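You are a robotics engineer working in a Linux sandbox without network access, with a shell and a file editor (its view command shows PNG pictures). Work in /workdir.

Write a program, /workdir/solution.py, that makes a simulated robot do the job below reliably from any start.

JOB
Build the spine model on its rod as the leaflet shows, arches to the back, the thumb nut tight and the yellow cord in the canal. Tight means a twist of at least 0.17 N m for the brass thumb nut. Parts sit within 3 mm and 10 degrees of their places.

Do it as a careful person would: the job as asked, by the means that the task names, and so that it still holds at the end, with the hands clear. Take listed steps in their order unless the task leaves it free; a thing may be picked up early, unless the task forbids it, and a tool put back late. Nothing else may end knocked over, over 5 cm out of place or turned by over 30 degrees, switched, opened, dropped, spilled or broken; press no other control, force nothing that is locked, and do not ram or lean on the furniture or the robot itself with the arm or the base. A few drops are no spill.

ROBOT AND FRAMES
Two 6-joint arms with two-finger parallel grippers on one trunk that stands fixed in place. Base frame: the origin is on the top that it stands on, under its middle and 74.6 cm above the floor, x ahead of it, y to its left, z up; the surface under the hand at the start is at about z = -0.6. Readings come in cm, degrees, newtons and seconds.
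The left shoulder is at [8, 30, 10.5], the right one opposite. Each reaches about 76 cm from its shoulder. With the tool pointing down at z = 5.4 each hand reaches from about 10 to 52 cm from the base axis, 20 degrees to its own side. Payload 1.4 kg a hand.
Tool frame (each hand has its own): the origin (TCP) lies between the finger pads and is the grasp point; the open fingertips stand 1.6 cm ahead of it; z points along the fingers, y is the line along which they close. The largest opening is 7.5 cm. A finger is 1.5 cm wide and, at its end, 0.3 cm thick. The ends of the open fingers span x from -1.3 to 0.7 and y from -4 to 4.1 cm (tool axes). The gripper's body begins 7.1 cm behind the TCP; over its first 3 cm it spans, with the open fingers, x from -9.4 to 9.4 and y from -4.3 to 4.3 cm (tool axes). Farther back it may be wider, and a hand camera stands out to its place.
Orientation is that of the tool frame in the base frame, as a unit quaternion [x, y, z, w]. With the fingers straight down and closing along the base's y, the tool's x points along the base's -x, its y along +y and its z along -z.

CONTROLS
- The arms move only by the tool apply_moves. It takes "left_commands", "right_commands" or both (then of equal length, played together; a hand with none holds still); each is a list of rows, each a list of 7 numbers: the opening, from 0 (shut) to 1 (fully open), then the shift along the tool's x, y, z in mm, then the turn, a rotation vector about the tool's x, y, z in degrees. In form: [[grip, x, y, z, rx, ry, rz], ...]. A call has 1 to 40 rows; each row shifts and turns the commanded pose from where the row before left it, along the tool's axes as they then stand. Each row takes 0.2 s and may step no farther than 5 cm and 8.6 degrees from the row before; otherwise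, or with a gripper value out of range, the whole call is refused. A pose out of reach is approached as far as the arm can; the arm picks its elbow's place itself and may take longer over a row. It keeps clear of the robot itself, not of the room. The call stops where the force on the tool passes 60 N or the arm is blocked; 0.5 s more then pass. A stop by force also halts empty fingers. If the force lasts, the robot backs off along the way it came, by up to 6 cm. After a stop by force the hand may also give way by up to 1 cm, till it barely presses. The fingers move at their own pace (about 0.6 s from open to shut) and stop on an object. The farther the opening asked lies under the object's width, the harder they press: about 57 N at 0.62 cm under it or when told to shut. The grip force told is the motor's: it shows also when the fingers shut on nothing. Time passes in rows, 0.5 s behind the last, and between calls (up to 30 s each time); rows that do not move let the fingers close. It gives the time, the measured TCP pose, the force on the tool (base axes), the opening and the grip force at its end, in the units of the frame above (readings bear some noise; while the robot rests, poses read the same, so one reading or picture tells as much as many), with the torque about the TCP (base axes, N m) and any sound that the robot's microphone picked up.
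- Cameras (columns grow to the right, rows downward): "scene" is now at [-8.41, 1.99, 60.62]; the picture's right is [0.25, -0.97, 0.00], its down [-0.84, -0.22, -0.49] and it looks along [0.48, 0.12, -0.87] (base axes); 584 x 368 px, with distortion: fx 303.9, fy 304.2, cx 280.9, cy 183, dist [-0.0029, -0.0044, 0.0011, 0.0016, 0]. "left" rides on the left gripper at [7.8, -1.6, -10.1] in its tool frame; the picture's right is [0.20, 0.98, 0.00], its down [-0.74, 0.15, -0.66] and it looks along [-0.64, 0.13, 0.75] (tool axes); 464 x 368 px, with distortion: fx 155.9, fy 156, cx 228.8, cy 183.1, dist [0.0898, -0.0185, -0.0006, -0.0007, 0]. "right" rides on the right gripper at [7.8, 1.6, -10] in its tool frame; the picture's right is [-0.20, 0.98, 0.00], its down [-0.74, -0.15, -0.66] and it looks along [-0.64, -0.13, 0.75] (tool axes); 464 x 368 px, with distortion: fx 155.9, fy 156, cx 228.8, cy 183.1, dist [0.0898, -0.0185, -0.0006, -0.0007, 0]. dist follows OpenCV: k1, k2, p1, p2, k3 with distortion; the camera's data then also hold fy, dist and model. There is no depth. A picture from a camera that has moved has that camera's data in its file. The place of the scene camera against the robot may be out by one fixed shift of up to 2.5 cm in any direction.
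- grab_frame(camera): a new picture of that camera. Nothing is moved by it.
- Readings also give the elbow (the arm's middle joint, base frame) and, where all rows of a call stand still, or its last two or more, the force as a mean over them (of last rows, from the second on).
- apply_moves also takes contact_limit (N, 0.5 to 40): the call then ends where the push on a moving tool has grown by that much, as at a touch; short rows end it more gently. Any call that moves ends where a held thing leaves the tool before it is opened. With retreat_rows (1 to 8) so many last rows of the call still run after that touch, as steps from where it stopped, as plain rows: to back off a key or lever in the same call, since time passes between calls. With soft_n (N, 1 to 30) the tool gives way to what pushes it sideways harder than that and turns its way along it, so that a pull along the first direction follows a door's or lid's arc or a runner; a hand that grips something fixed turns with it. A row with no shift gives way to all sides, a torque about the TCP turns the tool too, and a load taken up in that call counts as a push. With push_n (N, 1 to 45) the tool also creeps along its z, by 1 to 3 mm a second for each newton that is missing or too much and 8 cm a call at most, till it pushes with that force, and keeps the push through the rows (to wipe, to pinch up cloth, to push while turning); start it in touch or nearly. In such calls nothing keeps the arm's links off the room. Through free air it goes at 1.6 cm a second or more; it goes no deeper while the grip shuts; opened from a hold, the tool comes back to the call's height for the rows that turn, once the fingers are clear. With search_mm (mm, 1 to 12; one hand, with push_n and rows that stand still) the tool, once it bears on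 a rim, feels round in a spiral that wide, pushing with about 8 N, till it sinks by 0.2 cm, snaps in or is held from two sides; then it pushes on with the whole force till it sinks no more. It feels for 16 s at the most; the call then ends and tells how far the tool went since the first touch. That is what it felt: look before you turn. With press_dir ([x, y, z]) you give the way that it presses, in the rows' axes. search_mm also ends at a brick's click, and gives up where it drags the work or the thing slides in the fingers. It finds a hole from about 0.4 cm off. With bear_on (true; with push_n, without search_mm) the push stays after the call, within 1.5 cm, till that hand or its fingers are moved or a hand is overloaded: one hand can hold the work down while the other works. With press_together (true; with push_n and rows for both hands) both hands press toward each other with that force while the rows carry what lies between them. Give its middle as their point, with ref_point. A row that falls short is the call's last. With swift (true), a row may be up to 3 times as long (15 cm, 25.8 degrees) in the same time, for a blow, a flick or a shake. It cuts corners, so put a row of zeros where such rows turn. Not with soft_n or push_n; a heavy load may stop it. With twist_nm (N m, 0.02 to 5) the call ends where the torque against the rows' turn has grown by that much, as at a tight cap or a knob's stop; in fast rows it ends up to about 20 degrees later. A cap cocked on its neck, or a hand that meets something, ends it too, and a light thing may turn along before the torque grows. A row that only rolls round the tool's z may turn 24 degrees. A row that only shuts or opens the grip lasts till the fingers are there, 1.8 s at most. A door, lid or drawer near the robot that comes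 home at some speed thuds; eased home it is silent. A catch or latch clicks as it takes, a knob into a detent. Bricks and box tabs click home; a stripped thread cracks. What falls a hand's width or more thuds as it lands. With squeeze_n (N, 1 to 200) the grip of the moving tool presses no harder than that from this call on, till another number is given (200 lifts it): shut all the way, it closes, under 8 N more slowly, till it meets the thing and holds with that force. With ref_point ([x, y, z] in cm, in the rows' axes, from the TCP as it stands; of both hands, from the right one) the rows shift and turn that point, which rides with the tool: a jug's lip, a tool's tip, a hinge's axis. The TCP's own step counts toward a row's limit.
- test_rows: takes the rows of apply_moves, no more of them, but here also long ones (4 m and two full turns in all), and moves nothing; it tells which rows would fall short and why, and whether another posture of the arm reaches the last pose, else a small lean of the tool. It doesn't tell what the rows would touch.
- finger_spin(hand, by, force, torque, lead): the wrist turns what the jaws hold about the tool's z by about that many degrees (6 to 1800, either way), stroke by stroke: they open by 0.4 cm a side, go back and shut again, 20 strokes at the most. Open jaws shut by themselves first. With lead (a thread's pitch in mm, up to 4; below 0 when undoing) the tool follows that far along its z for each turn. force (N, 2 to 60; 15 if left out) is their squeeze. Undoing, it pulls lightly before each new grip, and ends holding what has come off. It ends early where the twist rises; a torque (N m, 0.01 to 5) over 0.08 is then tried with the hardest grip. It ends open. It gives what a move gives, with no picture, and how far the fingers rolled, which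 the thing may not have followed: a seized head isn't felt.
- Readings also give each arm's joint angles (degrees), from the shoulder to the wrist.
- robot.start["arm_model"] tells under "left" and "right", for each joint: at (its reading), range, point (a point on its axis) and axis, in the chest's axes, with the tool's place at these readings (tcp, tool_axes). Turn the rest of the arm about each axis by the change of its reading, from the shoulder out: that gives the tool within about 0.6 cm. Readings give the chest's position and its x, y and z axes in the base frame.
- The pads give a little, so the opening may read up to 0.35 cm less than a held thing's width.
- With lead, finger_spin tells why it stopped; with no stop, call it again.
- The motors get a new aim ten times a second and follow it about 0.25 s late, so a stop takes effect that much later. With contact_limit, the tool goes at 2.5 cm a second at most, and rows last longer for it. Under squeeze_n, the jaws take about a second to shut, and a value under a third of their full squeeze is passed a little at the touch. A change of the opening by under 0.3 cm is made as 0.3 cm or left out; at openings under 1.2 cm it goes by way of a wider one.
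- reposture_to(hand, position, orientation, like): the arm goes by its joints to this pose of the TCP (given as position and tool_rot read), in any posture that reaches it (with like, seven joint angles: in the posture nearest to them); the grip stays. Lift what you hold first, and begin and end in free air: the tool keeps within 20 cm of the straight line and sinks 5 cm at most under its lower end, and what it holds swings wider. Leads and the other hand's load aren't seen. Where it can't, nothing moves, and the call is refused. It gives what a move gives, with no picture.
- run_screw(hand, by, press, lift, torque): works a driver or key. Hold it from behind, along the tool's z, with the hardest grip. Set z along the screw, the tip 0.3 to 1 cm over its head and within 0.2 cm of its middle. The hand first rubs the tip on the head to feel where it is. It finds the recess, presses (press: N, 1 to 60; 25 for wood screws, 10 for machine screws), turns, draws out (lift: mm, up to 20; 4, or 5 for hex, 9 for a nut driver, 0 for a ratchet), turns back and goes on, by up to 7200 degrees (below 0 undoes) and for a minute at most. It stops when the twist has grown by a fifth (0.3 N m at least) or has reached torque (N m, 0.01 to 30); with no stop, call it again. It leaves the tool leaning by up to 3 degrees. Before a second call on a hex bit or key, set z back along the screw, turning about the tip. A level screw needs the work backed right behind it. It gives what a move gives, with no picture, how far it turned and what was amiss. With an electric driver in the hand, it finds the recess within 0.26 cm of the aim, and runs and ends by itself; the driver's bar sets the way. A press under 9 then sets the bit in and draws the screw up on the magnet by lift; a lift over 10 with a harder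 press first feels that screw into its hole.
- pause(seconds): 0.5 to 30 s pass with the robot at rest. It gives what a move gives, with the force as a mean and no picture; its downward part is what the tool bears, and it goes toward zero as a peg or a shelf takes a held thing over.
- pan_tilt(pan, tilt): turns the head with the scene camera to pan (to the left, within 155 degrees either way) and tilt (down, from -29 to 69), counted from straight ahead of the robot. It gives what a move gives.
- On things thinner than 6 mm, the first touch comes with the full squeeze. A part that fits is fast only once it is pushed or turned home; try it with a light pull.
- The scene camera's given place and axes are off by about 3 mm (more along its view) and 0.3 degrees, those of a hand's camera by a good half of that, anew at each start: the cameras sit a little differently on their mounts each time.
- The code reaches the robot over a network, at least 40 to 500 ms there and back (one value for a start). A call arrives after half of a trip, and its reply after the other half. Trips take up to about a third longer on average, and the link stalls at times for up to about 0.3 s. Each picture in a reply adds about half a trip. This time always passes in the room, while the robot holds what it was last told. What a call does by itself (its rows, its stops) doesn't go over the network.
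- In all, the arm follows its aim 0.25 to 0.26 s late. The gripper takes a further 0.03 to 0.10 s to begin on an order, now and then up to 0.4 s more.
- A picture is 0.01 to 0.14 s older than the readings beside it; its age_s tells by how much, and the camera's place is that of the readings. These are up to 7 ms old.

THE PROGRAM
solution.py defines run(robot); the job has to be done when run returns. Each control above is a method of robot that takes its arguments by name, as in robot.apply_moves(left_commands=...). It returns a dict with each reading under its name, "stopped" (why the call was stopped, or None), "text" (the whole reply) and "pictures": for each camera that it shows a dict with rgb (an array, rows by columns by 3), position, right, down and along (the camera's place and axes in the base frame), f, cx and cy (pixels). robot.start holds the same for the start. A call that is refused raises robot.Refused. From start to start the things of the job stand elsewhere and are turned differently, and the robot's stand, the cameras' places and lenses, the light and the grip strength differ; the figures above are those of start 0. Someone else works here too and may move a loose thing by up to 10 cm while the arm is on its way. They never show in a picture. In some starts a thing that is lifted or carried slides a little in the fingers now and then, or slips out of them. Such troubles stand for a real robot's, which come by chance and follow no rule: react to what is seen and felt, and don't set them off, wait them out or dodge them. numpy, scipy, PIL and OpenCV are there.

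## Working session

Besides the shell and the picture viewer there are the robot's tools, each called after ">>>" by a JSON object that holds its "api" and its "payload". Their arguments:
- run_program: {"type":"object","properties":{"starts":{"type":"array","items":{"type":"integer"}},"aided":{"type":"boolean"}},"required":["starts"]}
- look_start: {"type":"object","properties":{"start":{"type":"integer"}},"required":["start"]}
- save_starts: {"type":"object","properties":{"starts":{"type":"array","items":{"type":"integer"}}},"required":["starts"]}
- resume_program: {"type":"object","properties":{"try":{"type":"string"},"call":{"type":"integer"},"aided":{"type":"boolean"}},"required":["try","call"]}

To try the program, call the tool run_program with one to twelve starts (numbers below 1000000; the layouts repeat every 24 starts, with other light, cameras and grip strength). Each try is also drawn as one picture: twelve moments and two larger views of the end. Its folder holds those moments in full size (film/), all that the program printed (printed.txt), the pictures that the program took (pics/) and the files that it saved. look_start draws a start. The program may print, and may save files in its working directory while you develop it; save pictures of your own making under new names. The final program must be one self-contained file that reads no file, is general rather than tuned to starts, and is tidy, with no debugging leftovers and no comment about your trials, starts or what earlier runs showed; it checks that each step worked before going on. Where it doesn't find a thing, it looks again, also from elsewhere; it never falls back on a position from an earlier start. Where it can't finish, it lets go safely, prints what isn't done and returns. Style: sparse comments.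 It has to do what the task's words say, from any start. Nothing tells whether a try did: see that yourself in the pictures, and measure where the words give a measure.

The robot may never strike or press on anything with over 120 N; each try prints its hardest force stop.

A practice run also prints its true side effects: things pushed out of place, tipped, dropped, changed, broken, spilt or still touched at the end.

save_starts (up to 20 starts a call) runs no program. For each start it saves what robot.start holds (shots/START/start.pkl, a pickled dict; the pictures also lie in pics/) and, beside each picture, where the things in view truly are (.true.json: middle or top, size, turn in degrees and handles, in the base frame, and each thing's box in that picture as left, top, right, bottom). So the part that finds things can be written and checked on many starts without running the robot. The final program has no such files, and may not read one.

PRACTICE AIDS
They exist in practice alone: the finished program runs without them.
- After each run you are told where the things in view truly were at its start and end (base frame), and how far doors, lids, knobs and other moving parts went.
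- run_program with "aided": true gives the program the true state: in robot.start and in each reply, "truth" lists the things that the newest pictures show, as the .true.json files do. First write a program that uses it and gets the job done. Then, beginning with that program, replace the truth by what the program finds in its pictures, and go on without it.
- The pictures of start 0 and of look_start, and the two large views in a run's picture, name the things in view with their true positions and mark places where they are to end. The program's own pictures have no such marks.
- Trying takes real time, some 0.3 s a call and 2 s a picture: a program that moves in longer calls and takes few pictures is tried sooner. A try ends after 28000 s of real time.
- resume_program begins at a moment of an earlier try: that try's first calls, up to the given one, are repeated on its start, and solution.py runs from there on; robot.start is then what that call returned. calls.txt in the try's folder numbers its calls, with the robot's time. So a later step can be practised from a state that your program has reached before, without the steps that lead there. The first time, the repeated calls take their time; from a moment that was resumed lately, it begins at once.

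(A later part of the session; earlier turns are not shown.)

```bash
cd /workdir && ls && wc -l src/*.py && cat mk.sh pr.sh rs.sh
```

```text
dbg.py
kin.py
mk.sh
old
pics
pr.sh
rs.sh
runs
shots
solution.py
src
start0
tools
v
x1.py
x2.py
x3.py
  192 src/a_geom.py
  119 src/b_space.py
  143 src/c_calib.py
  132 src/d_arm.py
  122 src/e_shapes.py
  156 src/f_vision.py
  130 src/g_world.py
  179 src/h_rig.py
  225 src/i_plan.py
  259 src/j_job.py
 1657 total
#!/bin/sh
cd /workdir; cat src/[a-w]_*.py "$@" > solution.py; python3 -c "import ast;ast.parse(open('solution.py').read())"
#!/bin/sh
# pr.sh start [width]: printed text of the newest run of that start
cd /workdir; d=$(ls -d runs/*_start$1 | tail -1); grep -v '^ *$' $d/printed.txt | grep -v '^ *[~^]*$' | sed 's/array//g;s/\[ */[/g;s/ *\]/]/g;s/ *,/,/g' | tr -s ' ' | cut -c1-${2:-170}
#!/bin/sh
# rs.sh RUN STATECALL script.py : solution.py that starts from a saved state; script defines go(j)
cd /workdir; python3 - "$@" > /tmp/rs.py <<'P'
import sys,glob,base64
d=sorted(glob.glob(f'/workdir/runs/*{sys.argv[1]}'))[-1]
print('import base64\nS=pickle.loads(base64.b64decode(%r))'%base64.b64encode(open(f'{d}/S{sys.argv[2]}.pkl','rb').read()))
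print('''def main(robot):
    j=Builder(robot);j.calibration.adopt(np.concatenate(S['cals']))
    W=j.world=World.__new__(World);W.middle,W.yaw,W.refuted,W.things=S['middle'],S['yaw'],[],[]
    for t in S['things']:x=Thing('disc',[0,0,0]);x.__dict__.update(t);W.things.append(x)
    j.top=S['top'];j.builder=j.arms[S['builder']=='right']
    for a,m in zip(j.arms,S.get('mids',[])):a.middle=m
    for a in j.arms:a.sync();a.grip=min(a.opening/7.5,1)
    go(j)''')
P
./mk.sh dbg.py /tmp/rs.py $3
```

```bash
cd /workdir && cat src/j_job.py
```

```text
ORDER = [kind for colour in TIPS for kind in ("disc", colour)] + ["collar", "nut"]
THREAD_TOP, FLANGE_SEAT = 26.3, 24.45
TIGHT, SNUG = 0.17, 0.28
PROBES = [(0, 0), (1, 0), (-1, 0), (0, 1), (0, -1), (2, 0), (-2, 0), (1, 1), (-1, -1), (1, -1), (-1, 1)]


class Builder(Handler):
    """Builds the spine."""

    top, rod_known = SACRUM_TOP, False

    @property
    def stand(self):
        return self.world.all("stand")[0]

    def stack(self):
        return [self.stand] + [t for t in self.world.things if t.p[2] >= SACRUM_TOP]

    def prepare(self):
        views = self.survey()
        self.builder = min(self.arms, key=lambda arm: norm(arm.chain.base - self.stand.p + 12 * heading(self.stand.yaw)))
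        views += self.dance(self.other(self.builder), 7) + self.dance(self.builder, 8)
        self.calibrate(views, (4.5, 3))
        self.world.search(views)
        self.find_rod(calibrate=True)
        if set(self.world.missing()) - set(FIXTURES):
            self.explore(set(STOCK) - set(FIXTURES))

    def find_rod(self, calibrate=False):
        arm, stand = self.builder, self.stand
        side = bearing(stand.p - arm.chain.base) - 35 * arm.chain.mirror
        yaw, tilt, back, z = np.array([(stand.yaw, 25, 10, 15), (stand.yaw, 52, 7, 19), (stand.yaw, 52, 7, 29),
                                       (side, 45, 8, 28), (side, 30, 10, 17)]).T
        q = arm.chain.joints(stand.p - heading(yaw) * back[:, None] + np.outer(z, UP), attitude(yaw, tilt))
        views = self.tour(arm, q[self.gaps(arm, q, self.world.obstacles()) > 1.5])
        if calibrate:
            self.calibrate(views, (1.5,))
            self.world.review(self.calibration.views, 1.0)
        if self.top < 20:
            piece = max(self.top + 1, 14), BAR_TOP - 0.8
        elif self.top < THREAD_TOP:
            piece = max(self.top, BAR_TOP) + 0.2, ROD_TOP - 0.2, 0.25
        else:
            piece = *self.world.all("collar")[0].p[2] + np.array([0.15, 0.8]), SHAPES["collar"].radius
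        if len(views) > 1:
            stand.p = rod_place(views, stand.p, stand.yaw, *piece)
        self.rod_known = True

    def check_stand(self):
        view = self.scene()
        found = locate(view, self.world.mask(view, self.stand), self.stand, 11, 32)
        if found.score > 0.65 and (norm(found.p - self.stand.p) > 1.2 or abs(found.yaw - self.stand.yaw) > 5):
            for thing in self.stack():
                thing.p[:2], thing.yaw = found.p[:2], found.yaw
            raise Trouble("the stand has moved")

    def upright(self, z):
        """The tool's axes with the held part at height z; low down, the gripper leans clear of the rod."""
        return attitude(self.stand.yaw, np.interp(z, (15, 21), (55, self.held.grip.tilt)))

    def thread(self):
        """Feel for the pin with the held part's hole."""
        arm, held = self.builder, self.held
        small = held.thing.kind in ("collar", "nut")
        rot = self.upright(ROD_TOP)
        self.travel(arm, arm.chain.joints(self.stand.p + (ROD_TOP + 2.5) * UP - rot @ held.offset, rot))
        self.rod_known = False
        self.check_stand()
        short = 0.05 * unit((self.stand.p - arm.chain.base) * [1, 1, 0])
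        for probe in PROBES[:11 if small else 7]:
            point = self.stand.p - short + turn(2, self.stand.yaw) @ vec(*probe, 0) * (0.18 if small else 0.35)
            arm.hover(point + (ROD_TOP + 0.4) * UP, rot, held.offset, 0.06 if small else 0.1)
            start = arm.carried(held.offset)[2]
            arm.shift((ROD_TOP - 0.9 - start) * UP, step=0.3)
            depth = ROD_TOP - arm.carried(held.offset)[2]
            if 0.3 < depth < 0.7:
                arm.shift(-0.6 * UP, step=0.3)
            if arm.carried(held.offset)[2] < ROD_TOP - 0.7:
                self.rod_known = True
                return
            arm.shift((ROD_TOP + 0.6 - arm.target()[0][2] - rot[2] @ held.offset) * UP)
        raise Trouble(f"the {held.thing.kind} does not find the rod")

    def slide(self, seat):
        """Guide the held part down the rod in stages; give the height at which it came to rest."""
        arm, offset = self.builder, self.held.offset
        p, rot = arm.target()
        point = p + rot @ offset
        z = arm.carried(offset)[2]
        lag = point[2] - z
        while z > seat:
            z = max(seat, z - (3 if z > BAR_TOP else 6))
            rot = self.upright(z)
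            arm.line(vec(*point[:2], z + lag) - rot @ offset, rot, step=0.9)
            if arm.carried(offset)[2] > z + 0.9:
                raise Trouble(f"the {self.held.thing.kind} sticks on the rod")
        return arm.carried(offset)[2]

    def mount(self, kind):
        if not self.rod_known:
            self.find_rod()
        self.fetch(kind)
        self.thread()
        self.slide(THREAD_TOP - 0.3 if kind == "nut" else self.top - 0.15)
        self.release(self.stand.p + self.top * UP, self.stand.yaw)
        self.top += SHAPES[kind].height
        self.builder.shift(UP - 5 * heading(self.stand.yaw))

    def wind(self, grip, yaw, **options):
        """Turn the hand about the rod to this heading."""
        now = bearing(self.builder.target()[1][:, 2])
        yaws = np.linspace(now, yaw, int(abs(now - yaw) / 7.7) + 2)[1:]
        self.builder.follow(grip.joints(self.world.all("nut")[0].p, yaws), **options)

    def grasp_nut(self, grip):
        self.builder.jaws(0, squeeze_n=200)
        if abs(self.builder.opening - grip.width) > 0.6:
            raise Trouble("the fingers missed the nut")

    def twist(self):
        """The torque about the rod that the hand bears at rest."""
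        arm = self.builder
        arm.read(self.robot.pause(seconds=0.5))
        lever = (arm.pose()[0] - self.stand.p) / 100
        return (arm.reply[arm.side + "_wrist_torque"] + np.cross(lever, arm.reply[arm.side + "_ft_force"]))[2]

    def stroke(self, grip, first, last, limit):
        """Spin the nut on through one long stroke; tell whether it resisted."""
        arm, resisted = self.builder, False
        self.wind(grip, first)
        self.grasp_nut(grip)
        try:
            self.wind(grip, last, twist_nm=limit)
        except Trouble as trouble:
            resisted = "torque" in str(trouble)
            if not resisted:
                raise
        arm.jaws(grip.opening)
        arm.sync()
        return resisted

    def snug(self, grip, yaw):
        """Turn the nut in small steps, pressing the stand down by it; give the twist beyond the joints' friction."""
        arm, nut = self.builder, self.world.all("nut")[0]
        self.wind(grip, yaw + 31)
        self.wind(grip, yaw + 24)
        friction, felt = self.twist(), [0]
        self.grasp_nut(grip)
        for step in range(24, -29, -4):
            arm.bear(grip.joints(nut.p, yaw + step), nut.p, -10 * UP, -np.clip(felt[-1], 0, SNUG) * UP)
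            felt.append(self.twist() - friction)
            if np.mean(felt[-2:]) > SNUG:
                break
        arm.send([arm.q])
        arm.jaws(grip.opening)
        arm.sync()
        return np.convolve(felt, [0.5, 0.5]).max()

    def tighten(self):
        """Spin the nut down clockwise until it resists, then draw it tight."""
        arm, nut = self.builder, self.world.all("nut")[0]
        grip = Grip(arm, "nut", 0, 55, floor=0.25)
        yaw = bearing(nut.p - arm.chain.base)
        yaws = yaw + 7.6 * np.arange(7, -8, -1)
        path = grip.joints(nut.p, yaws)
        yaws = yaws[(arm.chain.room(path) > 4) & (self.gaps(arm, path, self.world.obstacles(*self.stack())) > 0.3)]
        arm.grip = grip.opening / Arm.SPAN
        self.travel(arm, grip.joints(nut.p + UP - 4 * heading(yaw), yaw))
        arm.line(*grip.pose(nut.p, yaw))
        twists = [0]
        for _ in range(45):
            if self.stroke(grip, yaws[0], yaws[-1], min(0.17 + 0.03 * len(twists), 0.35)):
                twists.append(self.snug(grip, yaw))
            if twists[-1] > SNUG or min(twists[-3:]) > TIGHT:
                break
        else:
            raise Trouble("the nut does not get tight")
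        arm.line(*grip.pose(nut.p + UP - 4 * heading(yaw), yaw))

    def lay_cord(self):
        self.check_stand()
        self.find_rod()
        self.fetch("cord")
        arm, held, stand = self.builder, self.held, self.stand
        seat = stand.p + CANAL * heading(stand.yaw) + FLANGE_SEAT * UP
        flange, along = held.offset + held.axes @ (1.2 * UP), held.axes @ turn(1, CORD_SLOPE)[:, 0]
        rot = attitude(stand.yaw, np.degrees(np.arctan2(along[0], along[2])))
        self.travel(arm, arm.chain.joints(seat + 10 * UP - rot @ flange, rot))
        arm.hover(seat + 8 * UP, rot, flange, 0.12)
        for z in (5.5, 3.2):
            arm.shift((seat[2] + z - arm.carried(flange)[2]) * UP, step=0.6)
            if arm.carried(flange)[2] > seat[2] + z + 0.9:
                raise Trouble("the cord sticks in the canal")
        arm.hover(seat + 1.7 * UP, rot, flange, 0.06)
        self.release(seat, stand.yaw, 0.6)
        arm.shift(3 * UP, step=0.8)

    def withdraw(self, arm):
        """Move a hand clear of the rod and the table."""
        arm.sync()
        p, rot = arm.pose()
        at_rod = norm((p - self.stand.p)[:2]) < 4.5 and p[2] > SACRUM_TOP
        if at_rod and self.held:
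            arm.shift(max(ROD_TOP + 1.5 - (self.held.balls()[:, :3] @ rot[2]).min() - p[2], 0) * UP, step=0.9)
        elif at_rod:
            arm.shift(UP - 5 * unit(rot[:, 2] * [1, 1, 0]))
        elif p[2] < 6:
            arm.rise(7 - p[2])

    def recover(self):
        """Get the hands clear after a step went wrong, and set down what they still hold."""
        if self.held and self.held.grip.arm.opening < self.held.grip.width / 2:
            self.held = None
        for arm in self.arms:
            if abs(arm.q - PARK).max() > 3:
                self.failed.append((arm, arm.q))
                if not self.held:
                    arm.jaws(arm.opening + 1.2)
                self.withdraw(arm)
        if self.held:
            self.put_aside()

    def rest(self):
        for arm in self.arms:
            self.park(arm)

    def attempt(self, step, *arguments):
        for left in range(5, -1, -1):
            try:
                if left < 5:
                    self.recover()
                return step(*arguments)
            except (Trouble, self.robot.Refused) as trouble:
                if not left:
                    raise Trouble(trouble)
                print(f"Trying again: {trouble}")


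def run(robot):
    job = Builder(robot)
    steps = [(f"mounting the {kind}", job.mount, kind) for kind in ORDER]
    steps += [("tightening the nut", job.tighten), ("laying the cord", job.lay_cord)]
    try:
        job.prepare()
        while steps:
            job.attempt(*steps[0][1:])
            del steps[0]
        print("The model is built.")
    except Trouble as trouble:
        print(f"Stopped because {trouble}. Not done: {', '.join(step[0] for step in steps)}.")
    if job.builder:
        try:
            if steps:
                job.recover()
            job.rest()
        except Trouble as trouble:
            print(f"The hands are not parked: {trouble}.")
```

```bash
cd /workdir && cat src/a_geom.py src/b_space.py src/d_arm.py
```

```text
import itertools

import cv2
import numpy as np
from scipy import fft, ndimage
from scipy.optimize import linear_sum_assignment
from scipy.spatial.transform import Rotation

UP = np.array([0.0, 0.0, 1.0])
JOINTS = [0, 1, 3, 4, 5, 6]


def norm(v):
    return np.linalg.norm(v, axis=-1)


def unit(v):
    return v / norm(v)[..., None]


def wrap(angle, period=360.0):
    return (angle + period / 2) % period - period / 2


def vec(x, y, z):
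    return np.stack(np.broadcast_arrays(x, y, z), -1).astype(float)


def heading(angle):
    return vec(np.cos(np.radians(angle)), np.sin(np.radians(angle)), 0)


def bearing(v):
    return np.degrees(np.arctan2(v[..., 1], v[..., 0]))


def apply(rot, v):
    return (rot @ np.asarray(v, float)[..., None])[..., 0]


def turn(axis, angle):
    a = np.radians(angle)
    i, j = (axis + 1) % 3, (axis + 2) % 3
    rot = np.zeros(np.shape(a) + (3, 3))
    rot[..., axis, axis] = 1
    rot[..., i, i] = rot[..., j, j] = np.cos(a)
    rot[..., j, i] = np.sin(a)
    rot[..., i, j] = -np.sin(a)
    return rot


def from_rotvec(degrees):
    return Rotation.from_rotvec(degrees, degrees=True).as_matrix()


def to_rotvec(rot):
    return Rotation.from_matrix(rot).as_rotvec(degrees=True)


def attitude(yaw, tilt):
    """Tool axes with the fingers raised by tilt from straight down toward the heading yaw."""
    return turn(2, yaw) @ turn(1, 180.0 - np.asarray(tilt))


class Chain:
    """Kinematics of one arm, as read from the motors and as calibrated by its camera."""

    # base turn, base shift, joint offsets, sag, play of the first joint, camera turn, camera shift
    SPREAD = np.array([1, 1.5, 1, 1, .7, .7, 1, 1, 2.5, 2, 2, .1, .15, .3, .5, .1,
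                       .2, .2, .2, .15, .15, .15])

    def __init__(self, start, side):
        model = start["arm_model"][side]
        points = np.array(model["point"])[JOINTS] + start["chest position"]
        axes = np.array(model["axis"])[JOINTS]
        at = np.array(model["at"])[JOINTS]
        self.low, self.high = np.array(model["range"])[JOINTS].T
        self.mirror = -np.sign(axes[0, 2])
        self.base = vec(*points[0, :2], points[1, 2])
        fore = points[3] - points[2]
        self.crank = at[1] + at[2] - np.degrees(np.arccos(unit(fore)[2]))
        self.links = norm(np.array([points[1] - self.base, points[2] - points[1], fore,
                                    np.cross(points[4] - points[3], axes[4])]))
        self.hand = np.zeros(3)
        wrist, rot = self.nominal(at)
        self.hand = rot.T @ (np.add(model["tcp"], start["chest position"]) - wrist)
        self.cal = np.zeros(len(self.SPREAD))

    def skeleton(self, q):
        """Shoulder, elbow and both wrist points, and the tool's axes."""
        yaw = -self.mirror * q[..., 0]
        pitch = np.cumsum(q[..., 1:4], -1) - [0, self.crank, 0]
        out = heading(yaw)[..., None, :]
        a = np.radians(np.concatenate([np.full_like(q[..., :1], 90), pitch], -1))[..., None]
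        points = self.base + np.cumsum(self.links[:, None] * (np.sin(a) * out + np.cos(a) * UP), -2)
        rot = (turn(2, yaw) @ turn(1, pitch[..., 2]) @ turn(0, self.mirror * (90 - q[..., 4]))
               @ turn(2, -self.mirror * q[..., 5]))
        return points, rot

    def nominal(self, q):
        points, rot = self.skeleton(q)
        return points[..., 3, :] + apply(rot, self.hand), rot

    def nominal_joints(self, p, rot):
        wrist = p - apply(rot, self.hand) - self.base
        yaw = bearing(wrist)
        local = turn(2, -yaw) @ rot
        pitch = np.degrees(np.arctan2(local[..., 0, 2], local[..., 2, 2])) % 360
        local = turn(1, -pitch) @ local
        swing = np.degrees(np.arctan2(-local[..., 1, 2], local[..., 2, 2]))
        roll = np.degrees(np.arctan2(-local[..., 0, 1], local[..., 0, 0]))
        offset, upper, fore, drop = self.links
        r = norm(wrist[..., :2]) - offset - drop * np.sin(np.radians(pitch))
        z = wrist[..., 2] - drop * np.cos(np.radians(pitch))
        bend = np.arccos(np.clip((r * r + z * z - upper ** 2 - fore ** 2) / (2 * upper * fore), -1, 1))
        q2 = np.degrees(np.arctan2(r, z) - np.arctan2(fore * np.sin(bend), upper + fore * np.cos(bend)))
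        q3 = np.degrees(bend) + self.crank
        m = self.mirror
        return np.stack([-m * yaw, q2, q3, pitch - q2 - q3, 90 - m * swing, -m * roll], -1)

    def joint_error(self, q, cal):
        points, rot = self.skeleton(q)
        yaw = -self.mirror * q[..., 0]
        reach = np.sum((points - self.base) * heading(yaw)[..., None, :], -1)
        levers = np.diff(reach, axis=-1) * [0.33, 0.22, 0.13]
        levers[..., 2] += 0.9 * np.sum(rot[..., 2] * heading(yaw), -1)
        error = np.zeros(q.shape)
        error[..., 1:] = cal[6:11]
        error[..., 1:4] += cal[11:14] * (np.cumsum(levers[..., ::-1], -1)[..., ::-1] - [6, 5, 0])
        error[..., 4] += cal[14] * self.mirror * np.sum(rot[..., 2] * heading(yaw + 90), -1)
        return error

    def pose(self, q, play=0.0, cal=None):
        cal = self.cal if cal is None else cal
        true = q + self.joint_error(q, cal)
        true[..., 0] += cal[15] * play
        p, rot = self.nominal(true)
        lean = from_rotvec(cal[:3])
        return apply(lean, p - self.base) + self.base + cal[3:6], lean @ rot

    def joints(self, p, rot):
        lean = from_rotvec(-self.cal[:3])
        true = self.nominal_joints(apply(lean, p - self.base - self.cal[3:6]) + self.base, lean @ rot)
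        return true - self.joint_error(true - self.joint_error(true, self.cal), self.cal)

    def room(self, q):
        """Degrees left to the nearest joint limit, the stretched elbow or the wrist over the base."""
        limits = np.minimum(q - self.low, self.high - q).min(-1)
        wrist = np.sum((self.skeleton(q)[0][..., 3, :] - self.base) * heading(-self.mirror * q[..., 0]), -1)
        return np.min([limits, (q[..., 2] - self.crank - 12) / 2, 3 * (wrist - 4), 72 - abs(q[..., 4] - 90)], 0)

    def raised(self, q, heights):
        """Postures straight above q or, at the edge of the reach, lifted by the shoulder alone."""
        p, rot = self.pose(q)
        if self.room(self.joints(p + 5 * UP, rot)) > 2:
            return self.joints(p + np.outer(heights, UP), rot)
        return q - np.outer(np.degrees(heights) / norm(p - self.base), np.eye(6)[1])


class Camera:
    """A pinhole camera with lens distortion at a pose."""

    def __init__(self, picture):
        self.rgb = picture["rgb"]
        self.matrix = np.array([[picture["f"], 0, picture["cx"]],
                                [0, picture.get("fy", picture["f"]), picture["cy"]], [0, 0, 1.0]])
        self.dist = np.array(picture.get("dist", np.zeros(5)), float)
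        self.p = np.array(picture["position"], float)
        self.rot = Rotation.from_matrix(np.array([picture[k] for k in ("right", "down", "along")]).T).as_matrix()

    def project(self, points):
        local = (points - self.p) @ self.rot
        depth = np.maximum(local[..., 2], 0.1)
        x, y = local[..., 0] / depth, local[..., 1] / depth
        far = np.maximum(np.hypot(x, y) / 2, 1)
        x, y = x / far, y / far
        k1, k2, p1, p2 = self.dist[:4]
        r = x * x + y * y
        gain = 1 + k1 * r + k2 * r * r
        xy = np.stack([x * gain + 2 * p1 * x * y + p2 * (r + 2 * x * x),
                       y * gain + 2 * p2 * x * y + p1 * (r + 2 * y * y)], -1)
        return xy * np.minimum(far, 5)[..., None] * np.diag(self.matrix)[:2] + self.matrix[:2, 2]

    def rays(self, pixels):
        """Unit rays in the camera's own axes."""
        xy = cv2.undistortPointsIter(np.array(pixels, float).reshape(-1, 1, 2), self.matrix, self.dist,
                                     None, None, (cv2.TERM_CRITERIA_COUNT, 20, 0))[:, 0]
        return unit(vec(*xy.T, 1))

    def on_plane(self, pixels, z):
        rays = self.rays(pixels) @ self.rot.T
        return self.p + rays * ((z - self.p[2]) / np.minimum(rays[:, 2:], -1e-3))


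class Trouble(Exception):
    """A step did not go as planned; the caller may look again and retry."""


def block(centre, top, yaw=0.0, half=(0.0, 0.0), radius=0.0):
    """An upright obstacle: a rectangle with rounded corners that rises to top."""
    return [centre[0], centre[1], yaw, half[0], half[1], radius, top]


def block_distance(points, blocks):
    x, y, yaw, a, b, radius, top = np.array(blocks, np.float32).T
    points = points.astype(np.float32)
    dx, dy = points[..., :1] - x, points[..., 1:2] - y
    c, s = np.cos(np.radians(yaw)), np.sin(np.radians(yaw))
    u, v = np.maximum(abs(c * dx + s * dy) - a, 0), np.maximum(abs(c * dy - s * dx) - b, 0)
    side, above = np.sqrt(u * u + v * v) - radius, points[..., 2:] - top
    outside = np.sqrt(np.maximum(side, 0) ** 2 + np.maximum(above, 0) ** 2)
    return (outside + np.minimum(np.maximum(side, above), 0)).min(-1)


def frame_blocks(chain, pole=75.0):
    frame = [block((0, 0), 3.5, radius=5.8), block((-2, 0), pole, half=(2, 0), radius=4.0)]
    for foot in (chain.base, chain.base * [1, -1, 1]):
        frame += [block(foot, 16.0, radius=6.5), block(foot, 2.6, half=(3.8, 10.2), radius=0.6)]
    return frame


def finger_balls(opening):
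    half = opening / 2
    shape = [(0.0, 0.0, 1.0, 0.7), (-0.3, 0.3, 0.0, 0.9), (-1.0, 0.5, -1.0, 1.1),
             (-0.8, 0.9, -3.0, 1.3), (-3.0, 0.9, -3.0, 1.4),
             (-1.0, 1.2, -5.5, 1.7), (-4.2, 1.2, -5.5, 1.8), (-7.5, 1.2, -6.6, 1.7)]
    return np.array([(x, s * (half + y), z, r) for x, y, z, r in shape for s in (-1, 1)])


def hand_balls(mirror):
    rails = [(x, y, -8.4, 1.8) for x in (-1.2, -4.4, -7.7) for y in (-3, 0, 3)]
    motor = [(-4.4, 0, -11.5, 3.2), (-4.4, 0, -16.0, 3.5)]
    camera = [(x, -mirror * y, -11.2, r) for x, y, r in ((0.5, 0.7, 0.9), (3, 1.0, 0.9), (5.5, 1.3, 0.9))]
    return np.array(rails + motor + camera + [(8.5, -mirror * 1.75, -11.0, 1.75)])


class Body:
    """An arm as a set of balls, the hand's first."""

    ARM_RADII = np.array([3.8, 4.6, 3.8, 3.5, 3.5, 4.5, 5.5, 4.2, 3.8, 3.8])

    def __init__(self, chain, opening, load=None):
        self.chain = chain
        self.load = np.zeros((0, 4)) if load is None else load
        self.tool = np.vstack([self.load, finger_balls(opening), hand_balls(chain.mirror)])
        self.radii = np.r_[self.tool[:, 3], self.ARM_RADII]

    def centres(self, q):
        p, rot = self.chain.pose(q)
        hand = p[..., None, :] + self.tool[:, :3] @ np.swapaxes(rot, -1, -2)
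        shoulder, elbow, knuckle, wrist = np.moveaxis(self.chain.skeleton(q)[0], -2, 0)
        across = heading(90 - self.chain.mirror * q[..., 0])
        motor = wrist + 6.0 * np.cross(unit(wrist - knuckle), across)
        arm = ([motor] + [knuckle + t * (elbow - knuckle) for t in np.linspace(0, 1, 6)]
               + [elbow + t * (shoulder - elbow) for t in (0.25, 0.5, 0.75)])
        return np.concatenate([hand, np.stack(arm, -2)], -2)

    def clearance(self, q, blocks, others=None):
        """The least gap to the table, the blocks, the robot's own frame and the other arm."""
        c, r, n = self.centres(q), self.radii, len(self.tool)
        gaps = [(block_distance(c, blocks) - r).min(-1), (c[..., 2] - r)[..., len(self.load) + 6:].min(-1)]
        gaps.append((block_distance(c[..., :-3, :], frame_blocks(self.chain)) - r[:-3]).min(-1))
        gaps.append((norm(c[..., :n, None, :] - c[..., None, -6:, :]) - r[:n, None] - r[-6:]).min((-1, -2)) - 0.5)
        if others is not None:
            gaps.append((norm(c[..., ::2, None, :] - others[:, :3]) - r[::2, None] - others[:, 3]).min((-1, -2)) - 4)
        return np.where(self.chain.room(q) > 1, np.min(gaps, 0), -9)

    def height(self, q):
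        return (self.centres(q)[..., 2] - self.radii).min(-1)


def between(a, b, step=2.0):
    return np.linspace(a, b, int(abs(b - a).max() / step) + 2)[1:]


def route(chain, start, goal, free):
    """Corners of a free path in joint space, from two trees that grow toward each other."""
    rng = np.random.default_rng(0)
    weight = np.array([1, 1, 1, 0.6, 0.4, 0.3])

    def grow(tree, target):
        branch = min(tree, key=lambda b: norm((b[-1] - target) * weight))
        steps = between(branch[-1], target)
        good = np.cumprod(free(steps)).sum()
        reached = good == len(steps)
        if reached or good > 2:
            tree.append(branch + [steps[-1 if reached else good * 2 // 3]])
        return reached

    trees = [[start]], [[goal]]
    if grow(trees[0], goal):
        return [goal]
    for i in range(600):
        target = start + rng.uniform() * (goal - start) + rng.normal(0, rng.uniform(5, 45), 6)
        if i % 6 < 2:
            p, rot = chain.pose((start, goal)[i % 2])
            target = chain.joints(p + rng.uniform([-7, -7, 0], [7, 7, 14]), rot)
        grow(trees[i % 2], target)
        if grow(trees[1 - i % 2], trees[i % 2][-1][-1]):
            break
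    else:
        return None
    corners = trees[0][-1] + trees[1][-1][-2::-1]
    for _ in range(2):
        points = np.vstack([corners[0]] + [between(a, b, 12) for a, b in zip(corners, corners[1:])])
        kept = [0]
        while kept[-1] < len(points) - 1:
            ahead = range(len(points) - 1, kept[-1] + 1, -1)
            kept.append(next((k for k in ahead if free(between(points[kept[-1]], points[k])).all()), kept[-1] + 1))
        corners = list(points[kept[::-1]])
    return corners[1:]


def straight(start, end, step=1.5, angle=4.0):
    """Poses along a straight move, without the first."""
    shift, twist = end[0] - start[0], to_rotvec(end[1] @ start[1].T)
    t = np.linspace(0, 1, int(max(norm(shift) / step, norm(twist) / angle)) + 2)[1:, None]
    return start[0] + t * shift, from_rotvec(t * twist) @ start[1]


class Arm:
    """Drives one arm along joint paths and makes up for the friction in its joints."""

    FRICTION = np.array([0.2, 0.42, 0.4, 0.42, 0.3, 0.36])
    STIFFNESS = np.array([80, 80, 80, 10, 10, 10])
    SPAN = 7.5

    def __init__(self, robot, side):
        self.robot, self.side = robot, side
        self.chain = Chain(robot.start, side)
        self.q, self.play, self.grip = None, 0.0, 1.0
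        self.read(robot.start)
        self.aim = self.goal = self.q
        self.bias, self.middle = np.zeros(3), np.zeros(3)

    def read(self, reply):
        q = np.array(reply[self.side + "_joint angles"], float)[JOINTS]
        p = self.chain.nominal(q + np.eye(7, 6, -1) * 0.1)[0]
        slope = (p[1:] - p[0]) * 10
        q += slope @ np.linalg.solve(slope.T @ slope + 0.12 * np.eye(3), reply[self.side + "_position"] - p[0])
        if self.q is not None:
            self.play = np.clip(self.play + (q[0] - self.q[0]) / 0.12, -1, 1)
        self.q, self.reply = q, reply
        self.opening = reply[self.side + "_opening"]

    def pose(self):
        return self.chain.pose(self.q, self.play)

    def target(self):
        return self.chain.pose(self.goal)

    def sync(self):
        """Make the robot's commanded pose the one that the arm stands in."""
        self.aim = self.goal = self.q
        p, rot = self.chain.nominal(self.q)
        try:
            self.read(self.robot.reposture_to(hand=self.side, position=p.tolist(),
                                              orientation=Rotation.from_matrix(rot).as_quat().tolist()))
        except self.robot.Refused:
            pass

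    def rows(self, path):
        p, rot = self.chain.nominal(np.vstack([self.aim, path]))
        back = np.swapaxes(rot[:-1], 1, 2)
        return np.c_[np.full(len(back), self.grip), 10 * apply(back, np.diff(p, axis=0)), to_rotvec(back @ rot[1:])]

    def send(self, path, **options):
        rows = self.rows(path)
        pieces = np.maximum(norm(rows[:, 1:4]) / 48, norm(rows[:, 4:]) / 8.3).astype(int) + 1
        path = np.vstack([np.linspace(a, b, n + 1)[1:] for a, b, n in zip([self.aim, *path], path, pieces)])
        for first in range(0, len(path), 40):
            part = path[first:first + 40]
            self.read(self.robot.apply_moves(**{self.side + "_commands": self.rows(part).tolist()}, **options))
            self.aim = part[-1]
            short = any(words in self.reply["text"] for words in ("out of reach", "would meet"))
            if short or self.reply["stopped"]:
                why = self.reply["stopped"] or "fell short"
                self.sync()
                raise Trouble(f"the {self.side} arm stopped: {why}")

    def follow(self, path, **options):
        lead = self.FRICTION * np.clip(np.diff(np.vstack([self.q, path]), axis=0) / 0.1, -1, 1)
        self.goal = path[-1]
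        self.send(path + lead, **options)

    def line(self, p, rot=None, step=1.5, **options):
        start = self.target()
        path = self.chain.joints(*straight(start, (p, start[1] if rot is None else rot), step))
        if self.chain.room(path).min() < 0:
            raise Trouble("out of the arm's reach")
        self.follow(path, **options)

    def swing(self, corners):
        path = [self.goal]
        for corner in corners:
            p, rot = self.chain.nominal(np.linspace(path[-1], corner, 21))
            turns = to_rotvec(rot[1:] @ np.swapaxes(rot[:-1], 1, 2))
            count = 20 * max(norm(np.diff(p, axis=0)).max() / 4.2, norm(turns).max() / 7.5)
            path += list(np.linspace(path[-1], corner, int(count) + 2)[1:])
        self.follow(np.array(path[1:]))

    def shift(self, by, step=1.5):
        self.line(self.target()[0] + by, step=step)

    def lower(self, q):
        """Come down into a posture, with a stop just above it to take out the error."""
        path = self.chain.raised(q, [3.0, 1.8, 1.0, 0.4, 0.0])
        self.follow(path[:3])
        self.follow(path[3:] + np.clip(path[2] - self.q, -1.2, 1.2))

    def rise(self, height):
        self.follow(self.chain.raised(self.goal, height * np.array([0.15, 0.4, 0.7, 1.0])))

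    def hover(self, point, rot, offset, tolerance):
        """Bring the tool's point offset onto point, repeating one approach from above till it lands well."""
        for _ in range(5):
            path = self.chain.joints(point - rot @ offset + self.bias + np.outer([1.5, 0.8, 0.3, 0], UP), rot)
            path[0] -= [0.5, 0, 0, 0, 0.8, 0.8]
            self.follow(path)
            error = point - self.carried(offset)
            self.bias = np.clip(self.bias + 0.8 * error, -0.7, 0.7)
            if norm(error * [1, 1, 0.4]) < tolerance:
                break

    def bear(self, q, point, force, torque):
        """Go to a posture while the hand, held fast, exerts this force at point and this torque."""
        p, rot = self.chain.pose(q + np.eye(7, 6, -1))
        axes = to_rotvec(rot[1:] @ rot[0].T)
        levers = (np.degrees(p[1:] - p[0]) + np.cross(axes, point - p[0])) / 100
        self.follow([q + np.degrees((levers @ force + axes @ torque) / self.STIFFNESS)])
        self.goal = q

    def carried(self, offset):
        p, rot = self.pose()
        return p + rot @ offset

    def jaws(self, width, **options):
        self.grip = min(width / self.SPAN, 1.0)
        self.send(self.aim[None], **options)

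    def view(self):
        picture = self.robot.grab_frame(camera=self.side)["pictures"][self.side]
        return View(picture, self.chain, self.q, self.play, self.opening)
```

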